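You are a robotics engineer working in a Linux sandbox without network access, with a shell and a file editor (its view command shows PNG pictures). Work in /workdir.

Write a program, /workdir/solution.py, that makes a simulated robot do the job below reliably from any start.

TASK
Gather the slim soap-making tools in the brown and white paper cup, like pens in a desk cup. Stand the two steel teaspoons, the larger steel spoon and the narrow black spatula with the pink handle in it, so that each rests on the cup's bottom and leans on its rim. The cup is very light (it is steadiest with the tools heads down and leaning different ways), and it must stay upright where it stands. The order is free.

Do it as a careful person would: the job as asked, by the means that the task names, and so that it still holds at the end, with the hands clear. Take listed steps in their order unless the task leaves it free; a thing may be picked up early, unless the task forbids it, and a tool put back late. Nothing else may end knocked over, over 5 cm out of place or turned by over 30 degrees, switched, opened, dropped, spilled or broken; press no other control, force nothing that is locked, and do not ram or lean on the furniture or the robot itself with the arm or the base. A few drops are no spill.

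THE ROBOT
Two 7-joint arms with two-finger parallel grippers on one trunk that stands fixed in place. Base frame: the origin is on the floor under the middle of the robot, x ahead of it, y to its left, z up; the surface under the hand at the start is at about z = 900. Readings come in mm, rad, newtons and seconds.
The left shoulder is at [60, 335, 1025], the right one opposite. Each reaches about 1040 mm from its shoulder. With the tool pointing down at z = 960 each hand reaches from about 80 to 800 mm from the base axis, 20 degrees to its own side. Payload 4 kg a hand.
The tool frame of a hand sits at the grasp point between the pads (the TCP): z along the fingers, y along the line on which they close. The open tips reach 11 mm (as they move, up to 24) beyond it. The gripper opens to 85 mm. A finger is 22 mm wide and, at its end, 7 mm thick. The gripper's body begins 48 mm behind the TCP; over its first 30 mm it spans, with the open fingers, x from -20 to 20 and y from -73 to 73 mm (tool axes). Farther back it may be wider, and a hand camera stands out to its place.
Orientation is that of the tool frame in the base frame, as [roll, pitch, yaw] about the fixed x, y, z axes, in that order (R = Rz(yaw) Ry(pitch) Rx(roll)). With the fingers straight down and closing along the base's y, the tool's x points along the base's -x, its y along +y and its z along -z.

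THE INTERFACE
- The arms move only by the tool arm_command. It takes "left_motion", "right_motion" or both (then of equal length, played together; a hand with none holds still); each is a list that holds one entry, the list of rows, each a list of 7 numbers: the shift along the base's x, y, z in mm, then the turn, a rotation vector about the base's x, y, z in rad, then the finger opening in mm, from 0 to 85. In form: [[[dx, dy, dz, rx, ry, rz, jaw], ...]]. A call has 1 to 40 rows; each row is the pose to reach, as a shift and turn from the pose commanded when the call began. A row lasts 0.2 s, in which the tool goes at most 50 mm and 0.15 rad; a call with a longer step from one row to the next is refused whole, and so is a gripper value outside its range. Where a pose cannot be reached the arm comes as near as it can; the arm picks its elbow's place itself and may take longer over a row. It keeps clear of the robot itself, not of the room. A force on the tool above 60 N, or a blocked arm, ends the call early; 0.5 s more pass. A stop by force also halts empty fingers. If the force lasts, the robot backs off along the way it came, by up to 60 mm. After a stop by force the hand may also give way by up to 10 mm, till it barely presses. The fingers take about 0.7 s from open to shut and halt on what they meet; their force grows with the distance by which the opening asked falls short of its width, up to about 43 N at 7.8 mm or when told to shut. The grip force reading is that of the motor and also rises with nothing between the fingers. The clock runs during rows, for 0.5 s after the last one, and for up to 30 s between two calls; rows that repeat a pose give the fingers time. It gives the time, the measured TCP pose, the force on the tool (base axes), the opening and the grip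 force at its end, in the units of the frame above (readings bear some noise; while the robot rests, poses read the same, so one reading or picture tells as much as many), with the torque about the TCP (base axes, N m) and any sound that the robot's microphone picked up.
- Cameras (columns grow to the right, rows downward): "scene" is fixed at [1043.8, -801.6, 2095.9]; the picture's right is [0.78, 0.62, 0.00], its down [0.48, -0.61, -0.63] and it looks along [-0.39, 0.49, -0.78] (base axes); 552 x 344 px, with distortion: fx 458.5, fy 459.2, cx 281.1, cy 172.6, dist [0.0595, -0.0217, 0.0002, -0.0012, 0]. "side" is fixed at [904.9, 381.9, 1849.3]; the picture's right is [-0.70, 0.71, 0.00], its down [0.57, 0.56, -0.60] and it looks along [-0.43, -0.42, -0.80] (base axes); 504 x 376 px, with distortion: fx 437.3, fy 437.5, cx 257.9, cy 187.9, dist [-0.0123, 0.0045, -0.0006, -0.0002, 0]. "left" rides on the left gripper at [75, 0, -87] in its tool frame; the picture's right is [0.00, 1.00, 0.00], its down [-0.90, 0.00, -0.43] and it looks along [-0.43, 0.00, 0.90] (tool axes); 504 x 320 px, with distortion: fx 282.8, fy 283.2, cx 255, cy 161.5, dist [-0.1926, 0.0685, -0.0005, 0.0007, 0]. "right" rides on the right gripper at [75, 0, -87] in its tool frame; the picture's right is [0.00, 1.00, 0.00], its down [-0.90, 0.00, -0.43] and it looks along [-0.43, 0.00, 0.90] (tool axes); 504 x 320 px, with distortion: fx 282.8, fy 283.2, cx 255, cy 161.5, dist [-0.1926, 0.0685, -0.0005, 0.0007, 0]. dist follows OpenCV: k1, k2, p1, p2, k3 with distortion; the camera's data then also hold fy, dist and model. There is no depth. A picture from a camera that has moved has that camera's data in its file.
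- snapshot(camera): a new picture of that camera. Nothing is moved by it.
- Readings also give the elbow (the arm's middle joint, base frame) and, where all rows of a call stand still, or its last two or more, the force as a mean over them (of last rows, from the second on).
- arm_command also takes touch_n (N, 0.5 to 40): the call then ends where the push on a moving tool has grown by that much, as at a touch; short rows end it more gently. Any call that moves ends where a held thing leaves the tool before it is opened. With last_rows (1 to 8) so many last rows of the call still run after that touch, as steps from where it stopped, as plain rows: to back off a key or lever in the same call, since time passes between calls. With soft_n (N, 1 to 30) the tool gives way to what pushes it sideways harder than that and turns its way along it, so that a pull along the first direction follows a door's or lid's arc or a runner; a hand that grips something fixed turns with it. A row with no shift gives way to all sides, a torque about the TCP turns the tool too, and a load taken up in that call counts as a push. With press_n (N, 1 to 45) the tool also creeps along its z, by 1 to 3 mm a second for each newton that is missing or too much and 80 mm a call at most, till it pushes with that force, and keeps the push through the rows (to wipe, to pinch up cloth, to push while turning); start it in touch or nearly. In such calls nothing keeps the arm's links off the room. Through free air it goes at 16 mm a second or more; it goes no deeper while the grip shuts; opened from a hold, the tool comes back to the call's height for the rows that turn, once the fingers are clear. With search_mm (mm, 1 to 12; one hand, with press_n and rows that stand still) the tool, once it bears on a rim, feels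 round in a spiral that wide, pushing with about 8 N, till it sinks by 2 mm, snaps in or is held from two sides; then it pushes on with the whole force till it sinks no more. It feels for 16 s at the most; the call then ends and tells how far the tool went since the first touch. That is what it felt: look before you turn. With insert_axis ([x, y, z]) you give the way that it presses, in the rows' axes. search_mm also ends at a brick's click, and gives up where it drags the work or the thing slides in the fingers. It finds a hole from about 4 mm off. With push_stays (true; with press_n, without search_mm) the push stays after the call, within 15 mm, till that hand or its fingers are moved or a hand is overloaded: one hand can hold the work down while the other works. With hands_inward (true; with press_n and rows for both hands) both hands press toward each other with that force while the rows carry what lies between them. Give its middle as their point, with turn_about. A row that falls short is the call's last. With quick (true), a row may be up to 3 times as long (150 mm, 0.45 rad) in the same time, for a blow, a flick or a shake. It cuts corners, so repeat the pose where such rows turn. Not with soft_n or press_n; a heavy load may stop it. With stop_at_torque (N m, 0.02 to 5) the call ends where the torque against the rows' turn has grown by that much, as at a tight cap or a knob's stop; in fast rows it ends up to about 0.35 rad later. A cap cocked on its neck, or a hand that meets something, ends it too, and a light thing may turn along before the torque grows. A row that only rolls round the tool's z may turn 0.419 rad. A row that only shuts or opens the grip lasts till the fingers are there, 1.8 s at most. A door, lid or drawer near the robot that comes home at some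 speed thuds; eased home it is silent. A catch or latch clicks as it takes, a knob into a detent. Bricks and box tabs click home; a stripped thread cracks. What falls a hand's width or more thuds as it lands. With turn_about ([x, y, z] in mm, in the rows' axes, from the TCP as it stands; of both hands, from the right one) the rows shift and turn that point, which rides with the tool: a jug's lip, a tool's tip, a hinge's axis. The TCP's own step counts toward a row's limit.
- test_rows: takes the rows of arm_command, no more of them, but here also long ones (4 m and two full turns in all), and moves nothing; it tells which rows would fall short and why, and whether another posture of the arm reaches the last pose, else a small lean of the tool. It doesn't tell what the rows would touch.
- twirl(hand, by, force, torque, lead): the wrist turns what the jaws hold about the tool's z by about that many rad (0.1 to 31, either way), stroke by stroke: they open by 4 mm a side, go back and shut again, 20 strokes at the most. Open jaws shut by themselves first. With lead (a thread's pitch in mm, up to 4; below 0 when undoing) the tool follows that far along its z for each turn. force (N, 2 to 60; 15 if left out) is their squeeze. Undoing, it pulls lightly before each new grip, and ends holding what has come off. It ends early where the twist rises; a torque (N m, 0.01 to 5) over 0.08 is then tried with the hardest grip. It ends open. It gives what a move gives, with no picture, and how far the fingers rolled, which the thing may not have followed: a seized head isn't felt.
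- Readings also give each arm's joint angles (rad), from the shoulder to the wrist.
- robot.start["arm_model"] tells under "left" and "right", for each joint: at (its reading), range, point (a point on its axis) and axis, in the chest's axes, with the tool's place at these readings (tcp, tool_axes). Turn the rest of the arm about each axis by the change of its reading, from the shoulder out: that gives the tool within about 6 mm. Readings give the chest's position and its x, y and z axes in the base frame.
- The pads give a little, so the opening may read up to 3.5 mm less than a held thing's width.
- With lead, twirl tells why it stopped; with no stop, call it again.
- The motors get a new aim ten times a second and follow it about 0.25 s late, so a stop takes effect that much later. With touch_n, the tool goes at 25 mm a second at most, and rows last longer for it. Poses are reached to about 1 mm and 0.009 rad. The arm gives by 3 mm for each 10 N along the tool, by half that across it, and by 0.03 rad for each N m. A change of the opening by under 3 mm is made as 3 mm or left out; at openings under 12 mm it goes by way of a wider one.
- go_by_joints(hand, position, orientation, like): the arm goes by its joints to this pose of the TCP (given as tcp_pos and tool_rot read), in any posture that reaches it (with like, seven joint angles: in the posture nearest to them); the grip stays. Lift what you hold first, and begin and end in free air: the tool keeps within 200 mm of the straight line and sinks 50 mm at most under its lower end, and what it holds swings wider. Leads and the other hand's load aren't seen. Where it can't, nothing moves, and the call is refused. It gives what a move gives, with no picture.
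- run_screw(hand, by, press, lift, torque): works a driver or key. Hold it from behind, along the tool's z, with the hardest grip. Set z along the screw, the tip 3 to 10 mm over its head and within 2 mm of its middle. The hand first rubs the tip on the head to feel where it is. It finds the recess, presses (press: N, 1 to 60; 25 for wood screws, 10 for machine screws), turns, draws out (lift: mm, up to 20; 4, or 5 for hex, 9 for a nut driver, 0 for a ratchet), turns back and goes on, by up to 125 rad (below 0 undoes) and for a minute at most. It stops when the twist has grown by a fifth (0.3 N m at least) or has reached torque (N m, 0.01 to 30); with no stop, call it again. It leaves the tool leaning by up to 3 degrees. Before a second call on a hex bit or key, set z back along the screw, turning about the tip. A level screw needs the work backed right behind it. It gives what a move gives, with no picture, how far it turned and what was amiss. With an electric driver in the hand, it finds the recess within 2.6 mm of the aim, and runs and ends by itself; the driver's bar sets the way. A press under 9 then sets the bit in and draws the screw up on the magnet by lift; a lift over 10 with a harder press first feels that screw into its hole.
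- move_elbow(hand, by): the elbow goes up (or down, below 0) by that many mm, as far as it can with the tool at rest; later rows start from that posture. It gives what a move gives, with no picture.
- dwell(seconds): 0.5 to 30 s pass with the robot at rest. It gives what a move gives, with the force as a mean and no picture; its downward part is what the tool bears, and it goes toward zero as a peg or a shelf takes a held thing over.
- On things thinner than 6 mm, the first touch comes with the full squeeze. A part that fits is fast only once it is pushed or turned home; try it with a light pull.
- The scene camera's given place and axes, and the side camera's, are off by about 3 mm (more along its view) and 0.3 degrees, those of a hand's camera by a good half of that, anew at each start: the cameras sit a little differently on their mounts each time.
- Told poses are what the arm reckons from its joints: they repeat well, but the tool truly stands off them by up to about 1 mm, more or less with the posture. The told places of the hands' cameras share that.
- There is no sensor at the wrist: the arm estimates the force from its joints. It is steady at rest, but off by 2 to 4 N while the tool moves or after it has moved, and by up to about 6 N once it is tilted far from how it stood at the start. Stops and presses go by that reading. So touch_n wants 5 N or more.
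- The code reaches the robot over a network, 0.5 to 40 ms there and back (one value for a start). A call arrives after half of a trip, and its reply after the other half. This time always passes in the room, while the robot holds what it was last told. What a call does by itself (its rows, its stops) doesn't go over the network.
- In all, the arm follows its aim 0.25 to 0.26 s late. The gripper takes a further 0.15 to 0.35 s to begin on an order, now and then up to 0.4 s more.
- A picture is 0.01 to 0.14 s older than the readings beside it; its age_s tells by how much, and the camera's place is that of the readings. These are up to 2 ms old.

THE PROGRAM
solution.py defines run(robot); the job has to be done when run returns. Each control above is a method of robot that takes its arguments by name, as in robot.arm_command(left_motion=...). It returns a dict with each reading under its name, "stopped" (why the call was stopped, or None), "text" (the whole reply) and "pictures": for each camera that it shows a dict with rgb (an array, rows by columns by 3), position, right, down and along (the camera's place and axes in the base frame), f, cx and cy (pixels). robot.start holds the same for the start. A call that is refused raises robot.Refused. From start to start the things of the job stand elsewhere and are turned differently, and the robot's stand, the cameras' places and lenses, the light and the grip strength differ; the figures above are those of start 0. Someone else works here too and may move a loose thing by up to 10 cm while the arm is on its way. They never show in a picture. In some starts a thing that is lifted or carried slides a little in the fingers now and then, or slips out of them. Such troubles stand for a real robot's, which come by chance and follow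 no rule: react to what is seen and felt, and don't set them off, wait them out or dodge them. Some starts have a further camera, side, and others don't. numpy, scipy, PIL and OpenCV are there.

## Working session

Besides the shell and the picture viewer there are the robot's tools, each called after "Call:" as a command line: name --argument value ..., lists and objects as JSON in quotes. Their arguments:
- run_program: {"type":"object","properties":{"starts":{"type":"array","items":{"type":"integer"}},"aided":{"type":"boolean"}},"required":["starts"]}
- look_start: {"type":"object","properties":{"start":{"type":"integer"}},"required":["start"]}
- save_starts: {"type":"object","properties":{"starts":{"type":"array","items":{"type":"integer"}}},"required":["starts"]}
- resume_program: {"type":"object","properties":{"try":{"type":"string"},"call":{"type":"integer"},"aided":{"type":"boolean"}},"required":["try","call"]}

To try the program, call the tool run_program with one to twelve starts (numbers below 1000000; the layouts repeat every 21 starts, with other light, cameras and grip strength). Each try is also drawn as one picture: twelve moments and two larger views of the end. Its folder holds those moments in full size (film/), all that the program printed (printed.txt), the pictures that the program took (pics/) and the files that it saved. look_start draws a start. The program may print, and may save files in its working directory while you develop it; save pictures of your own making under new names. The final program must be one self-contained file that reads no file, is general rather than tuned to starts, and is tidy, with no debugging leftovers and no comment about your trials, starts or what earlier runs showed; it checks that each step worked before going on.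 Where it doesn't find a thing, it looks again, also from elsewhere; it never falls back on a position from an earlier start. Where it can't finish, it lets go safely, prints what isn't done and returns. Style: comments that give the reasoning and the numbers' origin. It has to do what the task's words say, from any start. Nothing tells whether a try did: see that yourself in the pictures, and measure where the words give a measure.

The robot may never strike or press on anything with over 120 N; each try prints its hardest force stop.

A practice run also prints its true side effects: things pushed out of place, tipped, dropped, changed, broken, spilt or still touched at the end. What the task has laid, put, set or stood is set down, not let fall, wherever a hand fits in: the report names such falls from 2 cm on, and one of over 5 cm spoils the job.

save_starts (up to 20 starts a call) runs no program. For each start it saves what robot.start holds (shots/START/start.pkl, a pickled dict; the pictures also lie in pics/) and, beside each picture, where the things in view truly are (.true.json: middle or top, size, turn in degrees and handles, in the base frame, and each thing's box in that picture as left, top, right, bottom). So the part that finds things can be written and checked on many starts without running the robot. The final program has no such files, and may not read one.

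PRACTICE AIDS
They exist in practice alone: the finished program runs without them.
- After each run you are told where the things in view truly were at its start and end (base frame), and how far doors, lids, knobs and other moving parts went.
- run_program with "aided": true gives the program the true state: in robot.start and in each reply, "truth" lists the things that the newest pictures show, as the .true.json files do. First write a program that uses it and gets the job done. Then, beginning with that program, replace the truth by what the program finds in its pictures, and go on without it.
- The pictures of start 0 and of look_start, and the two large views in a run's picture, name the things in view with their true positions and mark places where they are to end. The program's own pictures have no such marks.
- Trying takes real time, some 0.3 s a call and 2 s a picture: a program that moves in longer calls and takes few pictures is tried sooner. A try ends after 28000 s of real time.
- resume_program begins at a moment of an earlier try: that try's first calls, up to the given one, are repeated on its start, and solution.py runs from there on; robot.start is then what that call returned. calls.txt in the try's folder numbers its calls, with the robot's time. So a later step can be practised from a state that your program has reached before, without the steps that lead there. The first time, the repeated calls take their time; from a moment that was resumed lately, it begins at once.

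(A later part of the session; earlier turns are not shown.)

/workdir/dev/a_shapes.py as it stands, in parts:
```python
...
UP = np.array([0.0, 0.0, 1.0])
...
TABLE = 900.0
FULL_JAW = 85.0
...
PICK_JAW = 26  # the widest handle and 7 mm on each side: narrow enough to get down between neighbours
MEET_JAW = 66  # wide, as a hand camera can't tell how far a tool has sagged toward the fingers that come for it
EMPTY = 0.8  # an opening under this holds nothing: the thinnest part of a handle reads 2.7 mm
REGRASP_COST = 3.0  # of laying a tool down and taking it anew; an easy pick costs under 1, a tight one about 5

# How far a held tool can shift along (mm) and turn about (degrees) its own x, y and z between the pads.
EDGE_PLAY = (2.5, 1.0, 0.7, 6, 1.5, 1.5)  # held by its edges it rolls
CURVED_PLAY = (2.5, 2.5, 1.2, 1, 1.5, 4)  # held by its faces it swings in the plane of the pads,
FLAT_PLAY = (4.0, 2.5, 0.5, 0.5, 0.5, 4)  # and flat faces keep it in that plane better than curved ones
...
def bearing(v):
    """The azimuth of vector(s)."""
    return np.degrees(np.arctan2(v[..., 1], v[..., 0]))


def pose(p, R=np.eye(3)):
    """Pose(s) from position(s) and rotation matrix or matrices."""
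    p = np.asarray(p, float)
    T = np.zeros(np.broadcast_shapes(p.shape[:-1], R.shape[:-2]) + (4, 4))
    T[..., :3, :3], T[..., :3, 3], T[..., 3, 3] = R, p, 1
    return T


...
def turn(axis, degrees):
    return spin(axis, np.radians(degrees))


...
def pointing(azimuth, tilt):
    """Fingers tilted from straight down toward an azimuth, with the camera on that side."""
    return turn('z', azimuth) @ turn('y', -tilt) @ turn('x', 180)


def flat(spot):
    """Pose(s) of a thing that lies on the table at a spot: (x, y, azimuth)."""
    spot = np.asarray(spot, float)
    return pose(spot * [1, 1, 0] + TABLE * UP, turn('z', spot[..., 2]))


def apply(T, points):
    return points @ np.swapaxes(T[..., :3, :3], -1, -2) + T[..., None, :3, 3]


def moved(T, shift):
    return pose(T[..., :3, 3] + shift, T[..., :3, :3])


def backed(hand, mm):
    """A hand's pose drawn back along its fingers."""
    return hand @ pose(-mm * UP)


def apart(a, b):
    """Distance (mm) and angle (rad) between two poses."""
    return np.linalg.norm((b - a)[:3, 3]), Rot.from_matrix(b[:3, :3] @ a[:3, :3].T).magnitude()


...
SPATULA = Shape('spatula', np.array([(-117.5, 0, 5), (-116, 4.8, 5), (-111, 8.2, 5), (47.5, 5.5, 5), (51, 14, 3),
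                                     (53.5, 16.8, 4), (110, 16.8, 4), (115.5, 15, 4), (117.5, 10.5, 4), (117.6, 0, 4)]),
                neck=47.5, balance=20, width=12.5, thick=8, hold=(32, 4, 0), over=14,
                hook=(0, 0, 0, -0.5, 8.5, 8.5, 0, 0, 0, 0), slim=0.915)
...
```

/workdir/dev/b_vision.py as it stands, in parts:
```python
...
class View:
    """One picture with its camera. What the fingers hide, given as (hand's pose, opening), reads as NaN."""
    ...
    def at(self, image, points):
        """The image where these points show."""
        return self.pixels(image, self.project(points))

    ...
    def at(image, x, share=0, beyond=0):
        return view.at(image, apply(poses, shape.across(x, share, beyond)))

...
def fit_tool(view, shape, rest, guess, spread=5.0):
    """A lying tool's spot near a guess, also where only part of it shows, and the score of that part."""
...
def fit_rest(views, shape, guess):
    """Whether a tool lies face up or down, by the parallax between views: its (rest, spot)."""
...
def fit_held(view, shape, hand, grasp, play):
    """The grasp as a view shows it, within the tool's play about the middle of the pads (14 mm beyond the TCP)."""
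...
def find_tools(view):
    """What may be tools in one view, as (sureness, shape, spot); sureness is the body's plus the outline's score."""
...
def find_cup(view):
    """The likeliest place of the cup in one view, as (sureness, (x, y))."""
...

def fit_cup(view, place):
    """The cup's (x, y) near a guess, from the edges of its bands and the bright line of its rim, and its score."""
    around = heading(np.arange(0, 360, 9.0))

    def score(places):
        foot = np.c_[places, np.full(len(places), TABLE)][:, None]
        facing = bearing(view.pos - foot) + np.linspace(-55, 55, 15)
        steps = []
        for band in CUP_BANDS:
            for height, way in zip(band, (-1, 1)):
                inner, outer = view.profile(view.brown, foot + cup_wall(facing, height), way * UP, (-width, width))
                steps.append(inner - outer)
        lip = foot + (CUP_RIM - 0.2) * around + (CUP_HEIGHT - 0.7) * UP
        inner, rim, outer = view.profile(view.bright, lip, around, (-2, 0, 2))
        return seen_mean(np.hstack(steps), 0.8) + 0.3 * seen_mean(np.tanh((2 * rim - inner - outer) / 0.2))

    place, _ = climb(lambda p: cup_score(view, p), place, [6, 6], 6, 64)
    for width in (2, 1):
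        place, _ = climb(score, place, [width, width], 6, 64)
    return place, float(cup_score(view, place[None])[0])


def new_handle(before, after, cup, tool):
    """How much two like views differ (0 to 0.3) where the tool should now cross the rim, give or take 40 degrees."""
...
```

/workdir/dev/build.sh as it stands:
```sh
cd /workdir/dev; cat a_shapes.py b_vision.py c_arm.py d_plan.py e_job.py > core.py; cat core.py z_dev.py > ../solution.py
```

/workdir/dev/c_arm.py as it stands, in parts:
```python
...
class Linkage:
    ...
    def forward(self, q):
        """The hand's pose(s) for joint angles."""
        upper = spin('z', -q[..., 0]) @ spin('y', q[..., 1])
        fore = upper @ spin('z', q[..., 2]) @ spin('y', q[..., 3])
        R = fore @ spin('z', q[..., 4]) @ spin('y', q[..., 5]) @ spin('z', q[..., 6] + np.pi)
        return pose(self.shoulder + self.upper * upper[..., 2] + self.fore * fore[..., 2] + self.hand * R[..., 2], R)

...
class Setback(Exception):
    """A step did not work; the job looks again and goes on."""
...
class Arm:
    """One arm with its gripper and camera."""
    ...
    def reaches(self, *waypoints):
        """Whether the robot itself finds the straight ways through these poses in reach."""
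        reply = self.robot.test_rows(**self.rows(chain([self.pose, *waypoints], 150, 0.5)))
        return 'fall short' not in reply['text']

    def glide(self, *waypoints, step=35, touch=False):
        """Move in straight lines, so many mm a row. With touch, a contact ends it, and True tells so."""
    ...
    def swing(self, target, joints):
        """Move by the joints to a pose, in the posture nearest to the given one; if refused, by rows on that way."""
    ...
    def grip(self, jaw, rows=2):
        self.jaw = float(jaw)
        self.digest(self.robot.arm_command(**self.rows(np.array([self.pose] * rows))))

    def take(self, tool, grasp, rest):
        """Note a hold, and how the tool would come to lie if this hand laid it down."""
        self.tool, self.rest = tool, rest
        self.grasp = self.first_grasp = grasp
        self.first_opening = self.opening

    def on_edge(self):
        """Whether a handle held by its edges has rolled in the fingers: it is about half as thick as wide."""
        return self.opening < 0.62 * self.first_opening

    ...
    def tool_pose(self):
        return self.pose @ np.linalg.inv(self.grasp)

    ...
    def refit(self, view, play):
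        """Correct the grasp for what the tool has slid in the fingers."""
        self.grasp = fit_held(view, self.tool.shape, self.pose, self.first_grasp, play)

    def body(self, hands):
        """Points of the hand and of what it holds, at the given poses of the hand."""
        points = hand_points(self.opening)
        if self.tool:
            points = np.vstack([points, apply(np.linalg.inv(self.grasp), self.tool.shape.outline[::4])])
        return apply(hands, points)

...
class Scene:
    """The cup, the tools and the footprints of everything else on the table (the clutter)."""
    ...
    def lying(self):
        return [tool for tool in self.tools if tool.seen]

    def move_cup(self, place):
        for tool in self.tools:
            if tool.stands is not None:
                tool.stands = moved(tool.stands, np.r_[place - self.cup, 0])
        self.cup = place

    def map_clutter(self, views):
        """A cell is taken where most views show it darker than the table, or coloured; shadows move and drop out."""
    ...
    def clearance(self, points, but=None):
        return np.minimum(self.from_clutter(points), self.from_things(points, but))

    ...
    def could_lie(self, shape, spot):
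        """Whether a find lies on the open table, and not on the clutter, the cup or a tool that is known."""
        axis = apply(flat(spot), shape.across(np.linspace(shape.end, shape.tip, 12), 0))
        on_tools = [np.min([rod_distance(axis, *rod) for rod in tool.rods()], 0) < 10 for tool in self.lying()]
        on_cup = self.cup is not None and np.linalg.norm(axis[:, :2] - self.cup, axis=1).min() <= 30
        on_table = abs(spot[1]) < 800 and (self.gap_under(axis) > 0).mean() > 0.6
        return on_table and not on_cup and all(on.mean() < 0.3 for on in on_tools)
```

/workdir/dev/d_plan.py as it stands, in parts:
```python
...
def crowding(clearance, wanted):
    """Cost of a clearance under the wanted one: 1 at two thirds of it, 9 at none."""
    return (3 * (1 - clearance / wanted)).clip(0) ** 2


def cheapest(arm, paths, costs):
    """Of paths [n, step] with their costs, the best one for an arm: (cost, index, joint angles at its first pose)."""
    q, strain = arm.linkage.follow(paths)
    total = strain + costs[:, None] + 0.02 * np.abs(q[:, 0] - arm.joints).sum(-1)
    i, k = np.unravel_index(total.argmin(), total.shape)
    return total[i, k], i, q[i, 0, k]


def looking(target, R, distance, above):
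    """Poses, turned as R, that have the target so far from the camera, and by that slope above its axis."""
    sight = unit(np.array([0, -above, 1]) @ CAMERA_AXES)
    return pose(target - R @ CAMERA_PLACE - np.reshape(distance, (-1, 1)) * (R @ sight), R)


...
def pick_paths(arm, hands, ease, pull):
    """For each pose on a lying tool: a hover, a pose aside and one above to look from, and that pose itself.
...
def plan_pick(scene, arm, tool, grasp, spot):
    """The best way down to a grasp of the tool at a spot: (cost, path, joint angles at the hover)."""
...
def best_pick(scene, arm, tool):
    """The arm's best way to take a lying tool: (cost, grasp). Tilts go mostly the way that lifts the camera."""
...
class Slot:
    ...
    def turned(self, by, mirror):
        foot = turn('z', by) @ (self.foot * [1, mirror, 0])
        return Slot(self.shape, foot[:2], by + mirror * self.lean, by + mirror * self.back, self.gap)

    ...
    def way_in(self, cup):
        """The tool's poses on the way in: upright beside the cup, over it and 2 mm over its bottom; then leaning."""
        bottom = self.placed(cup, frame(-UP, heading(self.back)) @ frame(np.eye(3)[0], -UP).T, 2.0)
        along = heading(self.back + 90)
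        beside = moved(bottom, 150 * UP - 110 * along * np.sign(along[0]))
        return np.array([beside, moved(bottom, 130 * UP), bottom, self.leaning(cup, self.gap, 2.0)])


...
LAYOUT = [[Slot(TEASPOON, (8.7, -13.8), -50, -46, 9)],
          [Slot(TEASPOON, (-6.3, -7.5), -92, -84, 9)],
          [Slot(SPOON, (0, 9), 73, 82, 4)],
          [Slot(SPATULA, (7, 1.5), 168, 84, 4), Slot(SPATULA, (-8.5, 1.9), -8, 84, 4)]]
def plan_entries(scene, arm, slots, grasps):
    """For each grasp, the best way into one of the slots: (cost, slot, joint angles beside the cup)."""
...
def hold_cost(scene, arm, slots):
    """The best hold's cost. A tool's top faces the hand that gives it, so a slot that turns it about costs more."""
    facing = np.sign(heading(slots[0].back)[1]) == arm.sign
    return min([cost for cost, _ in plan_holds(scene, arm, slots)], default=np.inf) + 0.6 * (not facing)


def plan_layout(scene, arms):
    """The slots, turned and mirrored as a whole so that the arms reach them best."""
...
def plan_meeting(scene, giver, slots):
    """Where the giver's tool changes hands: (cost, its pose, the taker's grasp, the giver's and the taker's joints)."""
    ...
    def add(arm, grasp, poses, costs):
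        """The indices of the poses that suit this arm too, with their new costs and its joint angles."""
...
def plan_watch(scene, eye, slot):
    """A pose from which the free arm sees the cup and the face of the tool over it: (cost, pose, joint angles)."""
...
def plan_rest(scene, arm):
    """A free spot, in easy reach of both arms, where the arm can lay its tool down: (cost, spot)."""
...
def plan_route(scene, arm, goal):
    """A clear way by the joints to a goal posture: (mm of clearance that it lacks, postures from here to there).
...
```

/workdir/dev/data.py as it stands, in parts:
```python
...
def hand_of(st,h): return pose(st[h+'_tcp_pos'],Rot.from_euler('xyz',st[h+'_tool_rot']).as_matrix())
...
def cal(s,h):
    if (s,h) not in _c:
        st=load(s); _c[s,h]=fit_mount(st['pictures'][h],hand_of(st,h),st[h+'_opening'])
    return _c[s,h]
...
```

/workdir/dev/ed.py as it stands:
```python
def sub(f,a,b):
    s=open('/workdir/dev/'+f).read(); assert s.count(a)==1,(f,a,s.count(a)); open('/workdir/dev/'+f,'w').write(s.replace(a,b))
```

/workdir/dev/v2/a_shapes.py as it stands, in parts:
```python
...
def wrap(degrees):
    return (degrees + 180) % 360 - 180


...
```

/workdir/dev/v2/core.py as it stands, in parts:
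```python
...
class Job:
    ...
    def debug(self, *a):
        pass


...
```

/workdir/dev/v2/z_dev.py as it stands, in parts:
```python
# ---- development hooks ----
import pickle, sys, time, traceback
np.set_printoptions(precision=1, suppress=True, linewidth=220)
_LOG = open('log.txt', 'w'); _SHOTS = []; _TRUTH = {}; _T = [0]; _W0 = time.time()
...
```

```bash
cd /workdir/dev
cat > e_job.py <<'E'


# The job

class Job:
    def __init__(self, robot):
        self.robot = robot
        self.scene = Scene()
        self.arms = [Arm(robot, side) for side in ('left', 'right')]
        self.arms[0].other, self.arms[1].other = self.arms[::-1]
        self.parked = set()

    # Getting about

    def travel(self, arm, target, joints):
        """Take the arm through free air to a pose and posture, with the other arm out of the way."""
        self.park(arm.other)
        self.route(arm, target, joints)

    def route(self, arm, target, joints):
        """Like travel, but the other arm stays where it is. Where no clear way is found, the hand rises first."""
        self.parked.discard(arm)
        lack, postures = plan_route(self.scene, arm, joints)
        if lack > 10 and arm.reaches(moved(arm.pose, 100 * UP)):
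            arm.glide(moved(arm.pose, 100 * UP))
            lack, postures = plan_route(self.scene, arm, joints)
        self.debug('route', arm.side, lack, postures) if lack else None
        # In legs of 1.8 rad at most the hand keeps near enough to the straight line for go_by_joints.
        legs = [q for a, b in zip(postures, postures[1:])
                for q in np.linspace(a, b, int(np.abs(b - a).max() / 1.8) + 2)[1:]]
        for q in legs[:-1]:
            arm.swing(arm.linkage.forward(q), q)
        arm.swing(target, joints)

    def park(self, arm):
        """Take the arm to its own side, 300 mm over the table, turned whichever way is nearest."""
        if arm not in self.parked:
            homes = pose([370, 470 * arm.sign, TABLE + 300], pointing(np.arange(0, 360, 30.0), 0))
            q, strain = arm.linkage.postures(homes)
            i, k = np.unravel_index((strain + 0.3 * np.abs(q - arm.joints).sum(-1)).argmin(), strain.shape)
            self.route(arm, homes[i], q[i, k])
            self.parked.add(arm)

    # Looking

    def look_down(self, place, distance):
        """A list of one view of a place on the table, as nearly from above as an arm gets there, or of none."""
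        arm = self.arms[0 if place[1] > 0 else 1]
        target, tilts = np.r_[place[:2], TABLE], np.arange(25, 70, 10)
        poses = looking(target, pointing(bearing(target - arm.linkage.shoulder), tilts), distance, 0.1)
        tight = crowding(self.scene.clearance(arm.body(poses)), 40)
        cost, i, q = cheapest(arm, poses[:, None], np.where(tight < 3, tight + tilts / 30, np.inf))
        if not np.isfinite(cost):
            return []
        try:
            self.travel(arm, poses[i], q)
        except Setback as why:
            print(why)  # a view from short of that pose still serves
        if arm.jaw < FULL_JAW:
            arm.grip(FULL_JAW)
        return [arm.view()]

    def fixed_views(self):
        return [View(self.robot.snapshot(camera=name)['pictures'][name])
                for name in self.robot.start['pictures'] if name not in ('left', 'right')]

    def spot_tools(self, views, least):
        """Give the missing tools the surest finds in these views. A tool in plain view scores 1.3 to 2."""
        scene = self.scene
        finds = [find for view in views for find in find_tools(view) if find[0] > least]
        for sureness, shape, spot in sorted(finds, key=lambda find: -find[0]):
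            missing = [tool for tool in scene.tools if tool.shape is shape and not tool.seen and tool.stands is None]
            in_reach = min(np.linalg.norm(spot[:2] - arm.linkage.shoulder[:2]) for arm in self.arms) < 1000
            if missing and in_reach and scene.could_lie(shape, spot):
                missing[0].spot, missing[0].rest, missing[0].seen = spot, shape.rests[0], True
                self.debug('found', shape.name, sureness, spot)

    def survey(self):
        """Look the table over for the cup, the tools and the clutter; if any is missing, again from other places.

        A handle is 2 pixels wide in the fixed cameras, so the hand cameras do this, in overlapping views."""
        scene, views = self.scene, []
        for shift, distance, least in ((0, 430, 1.25), (60, 360, 1.15)):
            for side in (1, -1):
                for x, y in ((450, 400), (650, 420), (850, 400), (860, 130), (650, 120), (450, 130)):
                    views += self.look_down(np.array([x + shift, (y - shift) * side]), distance)
            self.park(self.arms[1])
            fixed = self.fixed_views()
            sureness, place = surest_cup(views + fixed)
            scene.cup = place if sureness > CUP_SEEN else None
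            self.spot_tools(views, least)
            if scene.cup is not None and len(scene.lying()) == len(scene.tools):
                break
        if scene.cup is None:
            raise Setback('the cup is not to be seen')
        scene.map_clutter(views + fixed)

    def search(self, tool):
        """Look for a tool round its last place, then all over the table, then again from nearer and other places.

        With the clutter mapped, little else can pass for a tool, so less sureness will do than in the survey."""
        last = np.array([550, 0]) if tool.spot is None else tool.spot[:2]
        for shift, distance, least in ((0, 400, 1.15), (70, 340, 0.95)):
            places = [np.array([x, y]) + shift for x in (430, 630, 830) for y in (400, 130, -130, -400, -600)]
            places.sort(key=lambda place: np.linalg.norm(place - last))
            for place in [last.clip([420, -600], [900, 550]), *places]:
                self.spot_tools(self.look_down(place, distance), least)
                if tool.seen:
                    return

    def watch(self, arm, tool):
        """Update the tool's spot from close by, until two pictures in a row show it at rest; gives the last view."""
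        least = 0.28 if tool.shape is SPATULA else 0.38  # the black spatula stands out less from the hand's shadow
        before = None
        for _ in range(25):
            view = arm.view()
            spot, quality = fit_tool(view, tool.shape, tool.rest, tool.spot)
            if quality < least:
                raise Setback(f'the {tool.shape.name} is no longer where it was')
            tool.spot = spot
            inside = apply(flat([spot]) @ tool.rest, tool.shape.outline * [1, 0.6, 1])
            if before and np.nanmean(np.abs(view.at(view.bright, inside) - before.at(before.bright, inside))) < 0.08:
                break
            before = view
            arm.grip(arm.jaw, 1)
        return view

    def see_cup(self, view):
        """Update the cup's place from a close view of its side; only an upright cup fits."""
        place, sureness = fit_cup(view, self.scene.cup)
        if sureness < CUP_FITTED:
            place, sureness = fit_cup(view, find_cup(view)[1])
        self.debug('cup', place, sureness)
        if sureness < CUP_FITTED:
            sureness, place = surest_cup(self.fixed_views())
            if sureness > CUP_SEEN:
                self.scene.move_cup(place)
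            raise Setback('the cup does not show where it stood')
        self.scene.move_cup(place)

    # Handling

    def pick(self, arm, tool, grasp):
        """Take the tool off the table and lift it."""
        name = tool.shape.name
        _, (hover, aside, above, planned), q = plan_pick(self.scene, arm, tool, grasp, tool.spot)
        self.travel(arm, hover, q)
        arm.jaw = PICK_JAW
        if not arm.reaches(aside, above, moved(planned, -3 * UP)):
            raise Setback(f'the {name} is out of reach that way')
        arm.glide(above)
        tool.seen = False  # whatever goes wrong from here on, it is looked for anew

        # Close in, until a last look from 6 mm up shows the handle well between the open fingers.
        for _ in range(4):
            view = self.watch(arm, tool)
            mm, rad = apart(flat(tool.spot) @ grasp, planned)
            if mm > 25 or rad > 0.25:  # more than the plan's clearances allow for
                raise Setback(f'the {name} has moved')
            arm.glide(aside)
            tool.rest, tool.spot = fit_rest([arm.view(), view], tool.shape, tool.spot)
            self.debug('rest', tool)
            hand = flat(tool.spot) @ grasp
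            arm.glide(moved(hand, 45 * UP), moved(hand, 20 * UP), moved(hand, 6 * UP), step=14)
            self.watch(arm, tool)
            mm, rad = apart(hand, flat(tool.spot) @ grasp)
            if mm < 5.5 and rad < 0.07:
                break
            arm.glide(moved(hand, 45 * UP))
        else:
            raise Setback(f'the {name} does not keep still')

        # The handle is thin, so the table is found by touch; then the tips get room to come forward as they shut.
        hand = flat(tool.spot) @ grasp
        touched = arm.glide(moved(hand, 2 * UP), moved(hand, -7 * UP), step=1.2, touch=True)
        contact = arm.pose[2, 3] - hand[2, 3]
        self.debug('touch', contact, touched)
        if not touched or contact > 2.5:
            raise Setback('the fingers did not come down on the table')
        hand = moved(hand, (contact + 0.7) * UP)
        arm.glide(hand)
        arm.grip(0)
        if not 0.55 < arm.opening / tool.shape.width < 1.4:
            self.debug('missed', arm.opening)
            raise Setback(f'the fingers did not close on the handle of the {name}')
        arm.take(tool, np.linalg.inv(tool.rest) @ grasp, tool.rest)
        self.debug('shut', arm)
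        arm.glide(moved(hand, 45 * UP), hover, step=25)

    def lay(self, arm):
        """Lay the held tool on the table where both arms reach it, and rise."""
        tool = arm.tool
        cost, spot = plan_rest(self.scene, arm)
        if not np.isfinite(cost):
            raise Setback(f'there is no room to lay the {tool.shape.name} down')
        _, (hover, _, above, hand), q = plan_pick(self.scene, arm, tool, arm.rest @ arm.grasp, spot)
        self.travel(arm, hover, q)
        if arm.on_edge():  # its head then hangs lower, by half its width
            hand = moved(hand, tool.shape.half.max() * UP)
        arm.glide(above, moved(hand, 20 * UP), step=25)
        if not arm.glide(moved(hand, 6 * UP), step=4, touch=True):
            arm.glide(moved(hand, -3 * UP), step=1.2, touch=True)
        arm.tool, tool.spot = None, spot
        arm.glide(moved(arm.pose, 3 * UP))
        arm.grip(PICK_JAW)
        arm.glide(above, hover, step=25)
        self.debug('laid', spot)

    def hand_over(self, giver, slots):
        """Pass the tool to the other hand, which takes the end of its handle by the faces."""
        taker, tool = giver.other, giver.tool
        shape = tool.shape
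        cost, meeting, grasp, giving, taking = plan_meeting(self.scene, giver, slots)
        if not np.isfinite(cost):
            raise Setback(f'the hands cannot meet with the {shape.name}')
        self.debug('meet', cost, meeting, grasp)
        self.travel(giver, meeting @ giver.grasp, giving)
        self.route(taker, backed(meeting @ grasp, 60), taking)
        if giver.on_edge():
            raise Setback(f'the {shape.name} has turned on edge in the fingers')
        self.debug('pre', giver)
        giver.refit(giver.view(taker), EDGE_PLAY)
        self.debug('held', giver)
        hand = giver.tool_pose() @ grasp
        taker.jaw = MEET_JAW
        try:
            taker.glide(backed(hand, 55), backed(hand, 40), hand, step=9)
            taker.grip(0)
            if taker.opening < EMPTY:
                raise Setback(f'the fingers missed the handle of the {shape.name}')
        except Setback:
            taker.grip(MEET_JAW)
            taker.glide(backed(taker.pose, 60), step=15)
            raise
        # A finger is in the way of laying it flat from this hold; from 65 degrees aslant it tips flat by itself.
        taker.take(tool, grasp, pose((shape.half.max() - 4) * UP, turn('x', -65 * np.sign(grasp[2, 1]))))
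        giver.tool = None
        giver.grip(PICK_JAW)
        taker.first_opening = taker.opening  # now that the handle has settled flat between the pads
        giver.glide(backed(giver.pose, 60), step=15)
        self.debug('taken', taker)
        if taker.opening > shape.thick + 2.5:
            raise Setback(f'the {shape.name} is not held by its faces')

    def stand(self, arm, slots):
        """Carry the held tool to the cup and stand it in one of the slots, while the other arm looks on."""
        scene, tool, eye = self.scene, arm.tool, arm.other
        for _ in range(3):
            cost, slot, q = plan_entries(scene, arm, slots, [arm.grasp])[0]
            if not np.isfinite(cost):
                raise Setback('the cup is out of reach')
            self.travel(arm, slot.way_in(scene.cup)[0] @ arm.grasp, q)
            cost, look, q = plan_watch(scene, eye, slot)
            if not np.isfinite(cost):
                raise Setback('the other arm cannot look at the cup')
            self.debug('watch_from', cost, look, slot)
            self.route(eye, look, q)
            eye.grip(FULL_JAW)
            before, planned = eye.view(arm), scene.cup
            self.see_cup(before)
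            ready = np.linalg.norm(scene.cup - planned) < 25 and arm.reaches(*slot.way_in(scene.cup)[1:] @ arm.grasp)
            try:
                if ready and self.lower(arm, slot):
                    break
            except Slip as why:
                print(why)  # it may be in the cup all the same, which the look below tells
                self.debug('setback', why)
                break
            self.debug('again')
            scene.doubt += 0.5
        else:
            raise Setback(f'the {tool.shape.name} does not go into the cup')

        # Open just enough to let it sink onto the rim, and slide the fingers off its end before backing away.
        upward = -arm.tool_pose()[:3, 0]
        arm.tool, tool.stands = None, slot.leaning(scene.cup)
        arm.grip(tool.shape.thick + 8, 3)
        arm.glide(moved(arm.pose, (tool.shape.hold[0, 3] - tool.shape.end + 28) * upward), step=8)
        arm.glide(backed(arm.pose, 70), step=25)

        after = eye.view(arm)
        self.see_cup(after)
        self.debug('after', new_handle(before, after, scene.cup, tool))
        if new_handle(before, after, scene.cup, tool) < 0.08:  # a handle changes the picture by 0.2 or more
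            stands, tool.stands, tool.spot = tool.stands, None, np.r_[scene.cup, 0]
            self.search(tool)
            if tool.seen:
                raise Setback(f'the {tool.shape.name} lies beside the cup')
            print(f'Not sure: the {tool.shape.name} shows neither in its slot nor on the table.')
            tool.stands = stands

    def lower(self, arm, slot):
        """Bring the tool over the rim, lower it to the bottom and lean it. If it is held up, rise and give False."""
        scene, eye = self.scene, arm.other
        arm.glide(slot.way_in(scene.cup)[1] @ arm.grasp, step=25)
        # One picture shows both cup and tool, so the camera's own error drops out between them.
        view = eye.view(arm)
        self.see_cup(view)
        self.debug('pre', arm)
        arm.refit(view, FLAT_PLAY if arm.tool.shape is SPATULA else CURVED_PLAY)
        self.debug('over', arm)
        _, over, bottom, leaning = slot.way_in(scene.cup) @ arm.grasp
        if not arm.glide(over, moved(bottom, 10 * UP), step=5, touch=True):
            arm.glide(bottom, step=2, touch=True)
        short = arm.pose[2, 3] - bottom[2, 3]
        self.debug('down', short, arm)
        if short > 8:  # more than a slide along the pads accounts for
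            arm.glide(over, step=15)
            return False
        arm.glide(moved(leaning, max(short, 0) * UP), step=5, touch=True)
        self.debug('leant', arm)
        return True

    # The course of the work

    def advance(self, slots, patience):
        """Stand a tool in one of the slots; or, if that costs so much more, first lay it where both arms reach it."""
        scene = self.scene
        holds = {arm: hold_cost(scene, arm.other, slots) for arm in self.arms}
        if not np.isfinite(min(holds.values())):
            raise Setback('the cup is out of reach')
        picks = [(*best_pick(scene, arm, tool), arm, tool)
                 for tool in scene.lying() if tool.shape is slots[0].shape for arm in self.arms]
        direct = min(picks, key=lambda pick: pick[0] + holds[pick[2]])
        easiest = min(picks, key=lambda pick: pick[0])
        detour = direct[0] + holds[direct[2]] >= easiest[0] + min(holds.values()) + patience
        cost, grasp, arm, tool = easiest if detour else direct
        self.debug('fill', tool.shape.name, cost, holds[arm], arm.side, grasp, detour)
        if not np.isfinite(cost):
            raise Setback(f'no arm reaches the {tool.shape.name}')
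        self.pick(arm, tool, grasp)
        if detour:
            self.lay(arm)
        else:
            self.hand_over(arm, slots)
            self.stand(arm.other, slots)

    def recover(self):
        """After a setback: what is held is laid down, and hands that are low let go and rise to a hover."""
        for arm in self.arms:
            if arm.tool:
                self.lay(arm)
            elif arm.pose[2, 3] < TABLE + 100:
                if arm.jaw < PICK_JAW:
                    arm.grip(PICK_JAW)
                arm.glide(moved(arm.pose, 40 * UP))
                hovers = np.concatenate([pick_paths(arm, moved(arm.pose, -60 * UP)[None], ease, pull)[:, 0]
                                         for ease in (0, 0.4, 0.8) for pull in (0, 70)])
                for hover in hovers[np.argsort(crowding(self.scene.clearance(arm.body(hovers)), 40), kind='stable')]:
                    if arm.reaches(hover):
                        arm.glide(hover)
                        break

    def fill(self, slots):
        """Go on until a tool stands in one of the slots, or can't be found, or has failed 20 times."""
        scene, failures, patience = self.scene, 0, REGRASP_COST
        tools = [tool for tool in scene.tools if tool.shape is slots[0].shape and tool.stands is None]
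        scene.doubt = 0.0
        for _ in range(20):
            try:
                self.recover()
                # Every tool's place is needed, as the hands have to keep clear of them all.
                for tool in scene.tools:
                    if not tool.seen and not tool.lost and tool.stands is None:
                        self.search(tool)
                        tool.lost = not tool.seen
                if not any(tool.seen for tool in tools):
                    return
                # After three failures the tool is laid elsewhere; each detour makes the next one less welcome.
                afresh, failures = failures == 3, failures % 3
                self.advance(slots, -np.inf if afresh else patience)
                patience += REGRASP_COST
            except Slip as why:
                print(why)  # no fault of the plan, which may be made again
                self.debug('setback', why)
            except (Setback, self.robot.Refused) as why:
                print(why)
                self.debug('setback', why)
                failures += 1
                scene.doubt += 0.2
            if any(tool.stands is not None for tool in tools):
                return

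    def work(self):
        self.survey()
        self.debug('survey')
        for slots in plan_layout(self.scene, self.arms):
            self.fill(slots)

    def finish(self):
        """Hands empty and clear, and word of what is not done."""
        for _ in range(3):
            try:
                self.recover()
                for arm in self.arms:
                    self.park(arm)
                break
            except (Setback, self.robot.Refused) as why:
                print(why)
                self.scene.doubt += 1
        if surest_cup(self.fixed_views())[0] < CUP_SEEN:
            print('Not done: the cup is not seen standing upright.')
        for tool in self.scene.tools:
            if tool.stands is None:
                print(f'Not done: a {tool.shape.name} does not stand in the cup.')


def run(robot):
    job = Job(robot)
    try:
        job.work()
    except (Setback, robot.Refused) as why:
        print(why)
    job.finish()
E
python3 - <<'E'
from ed import sub
sub('b_vision.py','''def fit_cup(view, place):''','''def surest_cup(views):
    return max((find_cup(view) for view in views), key=lambda find: find[0])


def fit_cup(view, place):''')
sub('a_shapes.py','''
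# How far a held tool''','''# The cup scores 0.8 to 1 in plain view, and the wooden mould, which lacks the white bands, about 0.
CUP_SEEN, CUP_FITTED = 0.4, 0.5

# How far a held tool''')
sub('z_dev.py',"import pickle, sys, time, traceback","import pickle, sys, time, traceback\ndef wrap(d): return (d + 180) % 360 - 180")
sub('data.py',"np.set_printoptions(","def wrap(d): return (d + 180) % 360 - 180\nJob.debug=lambda *a: None\nnp.set_printoptions(")
E
cat > final.sh <<'E'
cd /workdir/dev; cat a_shapes.py b_vision.py c_arm.py d_plan.py e_job.py > core.py; grep -v "self\.debug(" core.py > ../solution.py
E
sh build.sh; awk 'length>120{print FILENAME": "FNR": "length}' [a-e]_*.py; python3 -m pyflakes core.py 2>&1 | head; wc -l core.py
cat > t41.py <<'E'
# old vs new code on stored pictures and plans
import sys; from data import *
O={}; exec(open('v2/core.py').read(),O)
SH={'teaspoon':'TEASPOON','larger spoon':'SPOON','spatula':'SPATULA'}
for n in SH.values():
    a,b=globals()[n],O[n]; print(n,max(np.abs(np.array(getattr(a,k))-np.array(getattr(b,k))).max() for k in 'outline outward weight hold rests neck balance head'.split()))
D={}
def d(k,a,b): D[k]=max(D.get(k,0),float(np.abs(np.array(a,float)-np.array(b,float)).max()))
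cups=[]
for r,i,s,sh,v in views('025_start49'):
    h=sh['cam']; hand=hand_of(sh['st'],h) if h in('left','right') else None
    fing=[(hand_of(sh['st'],a),sh['st'][a+'_opening']) for a in ('left','right') if a==h or sh['tag'] in('held','over','after')]
    w=O['View'](sh['pic'],hand,cal(s,h),fing) if hand is not None else O['View'](sh['pic'])
    d('img',np.nan_to_num([v.bright,v.darkest]),np.nan_to_num([w.bright,w.darkest]))
    if i<14 and i%2==0 or hand is None:
        F,G=find_tools(v),O['find_tools'](w); d('nfind',len(F),len(G))
        if F and len(F)==len(G): d('find',[[f[0],*f[2]] for f in F],[[f[0],*f[2]] for f in G])
        d('findcup',np.r_[find_cup(v)],np.r_[O['find_cup'](w)]); cups.append((round(find_cup(v)[0],2),find_cup(v)[1].round()))
    if sh['tag']=='watch': d('fit',np.r_[fit_tool(v,globals()[SH[sh['shape']]],np.eye(4),sh['guess'])],np.r_[O['fit_tool'](w,O[SH[sh['shape']]],np.eye(4),sh['guess'])]); pv=v,w
    if sh['tag']=='rest': d('rest',fit_rest([v,pv[0]],globals()[SH[sh['shape']]],sh['guess'])[1],O['fit_rest']([w,pv[1]],O[SH[sh['shape']]],sh['guess'])[1])
    if sh['tag'] in('held','over'):
        H=hand_of(sh['st'],sh['holder']); d('held',fit_held(v,globals()[SH[sh['shape']]],H,sh['grasp'],CURVED_PLAY),O['fit_held'](w,O[SH[sh['shape']]],H,sh['grasp'],CURVED_PLAY))
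    if sh['tag'] in('over','after'): d('cup',np.r_[fit_cup(v,sh['cup'])],np.r_[O['fit_cup'](w,sh['cup'])])
print(D); print(cups)
for sl,so in zip(sum(LAYOUT,[]),sum(O['LAYOUT'],[])): d('way',sl.turned(20.,-1).way_in(np.array([600.,0])),so.turned(20.,-1).way_in(np.array([600.,0])))
print(D['way'])
E
python3 t41.py; sed -i 's/park(arm):\n/&/' t31.py; python3 t31.py "[1,6,13]" | cut -c1-150; grep -h -A4 -E "^(1|6|13) " /tmp/a.txt /tmp/b.txt | cut -c1-150
```

```text
python3.13: No module named pyflakes
1518 core.py
TEASPOON 1.1102230246251565e-16
SPOON 1.1102230246251565e-16
SPATULA 0.0
{'img': 0, 'nfind': 0, 'find': 0, 'findcup': 0, 'fit': 0, 'rest': 0, 'held': 0, 'cup': 0}
[(0.04, array([675., 260.])), (0.0, array([616., 264.])), (0.73, array([750., -24.])), (0.0, array([704., -54.])), (0.41, array([751., -29.])), (0.32, array([750., -27.])), (0.97, array([750., -27.])), (0.43, array([753., -26.])), (0.98, array([750., -27.])), (0.43, array([753., -26.])), (0.96, array([750., -27.])), (0.42, array([753., -27.]))]
1.4210854715202004e-14
1  [646. 147.] backs [-36, -74, 92, 94] 2.3s
   teas l pick 0.1 (best 0.1) t-1 c-1 hold 1.4 | meet 2.3 [ 460.   60. 1006.] az100 p70 phi-55 | eye 2.5 off-5 e40 d330 3s
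   teas l pick 1.5 (best 1.5) t12 c-1 hold 0.1 | meet 1.2 [ 460.    0. 1006.] az180 p70 phi-55 | eye 2.5 off3 e46 d330 2s
   larg r pick 0.7 (best 0.5) t15 c1 hold 14.3 | meet 14.9 [ 520.    0. 1029.] az-80 p70 phi45 | eye 1.9 off0 e37 d270 1s
   spat r pick 8.8 (best 8.8) t-54 c-1 hold 0.2 | meet 1.8 [ 520.    0. 1000.] az-100 p30 phi45 | eye 1.9 off0 e37 d270 2s
6 map [619.  70.] backs [-76, -114, 52, 54] 2.4s
   teas l pick 0.1 (best 0.1) t-1 c-1 hold 0.2 | meet 1.3 [ 520.  240. 1006.] az100 p70 phi-55 | eye 1.9 off0 e37 d270 2s
   teas r pick 9.8 (best 9.8) t54 c1 hold 1.0 | meet 16.2 [ 460. -120. 1006.] az-40 p70 phi-45 | eye 2.4 off-150 e37 d270 2s
   larg r pick 0.4 (best 0.4) t-1 c-1 hold 0.1 | meet 1.3 [ 520.  240. 1029.] az-120 p70 phi55 | eye 2.0 off3 e38 d270 2s
   spat r pick 0.7 (best 0.7) t15 c1 hold 0.5 | meet 1.4 [ 580. -120. 1051.] az-120 p70 phi45 | eye 2.0 off3 e38 d270 1s
13 map [733. 170.] backs [-16, -54, 112, 114] 2.4s
   teas l pick 0.1 (best 0.1) t-1 c-1 hold 2.5 | meet 3.5 [ 520.    0. 1006.] az180 p70 phi-65 | eye 2.1 off-5 e40 d270 lack [0, 0, 0, 3, 0, 0] 3s
   teas l pick 0.4 (best 0.4) t-1 c-1 hold 0.2 | meet 0.8 [ 520.    0. 1006.] az180 p70 phi-55 | eye 2.4 off3 e38 d330 2s
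   larg r pick 0.3 (best 0.3) t-1 c-1 hold 0.8 | meet 1.6 [ 520.    0. 1029.] az-80 p70 phi55 | eye 2.3 off-30 e37 d270 2s
   spat r pick 0.4 (best 0.4) t-1 c-1 hold 0.0 | meet 1.1 [ 520.    0. 1051.] az-80 p70 phi55 | eye 2.4 off-18 e38 d330 1s
1  [646. 147.] backs [-36, -74, 92, 94] 1.9s
   teas l pick 0.1 (best 0.1) t-1 c-1 hold 1.4 | meet 2.3 [ 460.   60. 1006.] az100 p70 phi-55 | eye 2.5 off-5 e40 d330 2s
   teas l pick 1.5 (best 1.5) t12 c-1 hold 0.1 | meet 1.2 [ 460.    0. 1006.] az180 p70 phi-55 | eye 2.5 off3 e46 d330 2s
   larg r pick 0.7 (best 0.5) t15 c1 hold 14.3 | meet 14.9 [ 520.    0. 1029.] az-80 p70 phi45 | eye 1.9 off0 e37 d270 1s
   spat r pick 8.8 (best 8.8) t-54 c-1 hold 0.2 | meet 1.8 [ 520.    0. 1000.] az-100 p30 phi45 | eye 1.9 off0 e37 d270 1s
--
6 map [619.  70.] backs [-76, -114, 52, 54] 1.9s
   teas l pick 0.1 (best 0.1) t-1 c-1 hold 0.2 | meet 1.3 [ 520.  240. 1006.] az100 p70 phi-55 | eye 1.9 off0 e37 d270 1s
   teas r pick 9.8 (best 9.8) t54 c1 hold 1.0 | meet 16.2 [ 460. -120. 1006.] az-40 p70 phi-45 | eye 2.4 off-150 e37 d270 1s
   larg r pick 0.4 (best 0.4) t-1 c-1 hold 0.1 | meet 1.3 [ 520.  240. 1029.] az-120 p70 phi55 | eye 2.0 off3 e38 d270 1s
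   spat r pick 0.7 (best 0.7) t15 c1 hold 0.5 | meet 1.4 [ 580. -120. 1051.] az-120 p70 phi45 | eye 2.0 off3 e38 d270 1s
--
13 map [733. 170.] backs [-16, -54, 112, 114] 1.8s
   teas l pick 0.1 (best 0.1) t-1 c-1 hold 2.5 | meet 3.5 [ 520.    0. 1006.] az180 p70 phi-65 | eye 2.1 off-5 e40 d270 lack [0, 0, 0, 3, 0, 0] 2s
   teas l pick 0.4 (best 0.4) t-1 c-1 hold 0.2 | meet 0.8 [ 520.    0. 1006.] az180 p70 phi-55 | eye 2.4 off3 e38 d330 1s
   larg r pick 0.3 (best 0.3) t-1 c-1 hold 0.8 | meet 1.6 [ 520.    0. 1029.] az-80 p70 phi55 | eye 2.3 off-30 e37 d270 1s
   spat r pick 0.4 (best 0.4) t-1 c-1 hold 0.0 | meet 1.1 [ 520.    0. 1051.] az-80 p70 phi55 | eye 2.4 off-18 e38 d330 1s
```

```bash
cd /workdir/dev; sh final.sh; cd ..; grep -n "debug\|truth\|open(\|pickle" solution.py; wc -l solution.py; python3 - <<'E'
import ast,builtins,re
src=open('/workdir/solution.py').read(); t=ast.parse(src)
names=[n.id for n in ast.walk(t) if isinstance(n,ast.Name) and isinstance(n.ctx,ast.Load)]+[n.attr for n in ast.walk(t) if isinstance(n,ast.Attribute) and isinstance(n.ctx,ast.Load)]
defs=[n.name for n in ast.walk(t) if isinstance(n,(ast.FunctionDef,ast.ClassDef))]+[n.id for n in ast.walk(t) if isinstance(n,ast.Name) and isinstance(n.ctx,ast.Store)]+[n.attr for n in ast.walk(t) if isinstance(n,ast.Attribute) and isinstance(n.ctx,ast.Store)]
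print('unused',sorted({d for d in defs if d not in names}))
args=[n.arg for n in ast.walk(t) if isinstance(n,ast.arg)]
print('undefined',sorted({n.id for n in ast.walk(t) if isinstance(n,ast.Name) and n.id not in defs+args+dir(builtins)}))
E
```

```text
1494 solution.py
unused ['_', '__init__', 'run']
undefined ['Rot', 'cKDTree', 'cv2', 'ndimage', 'np', 'why']
```

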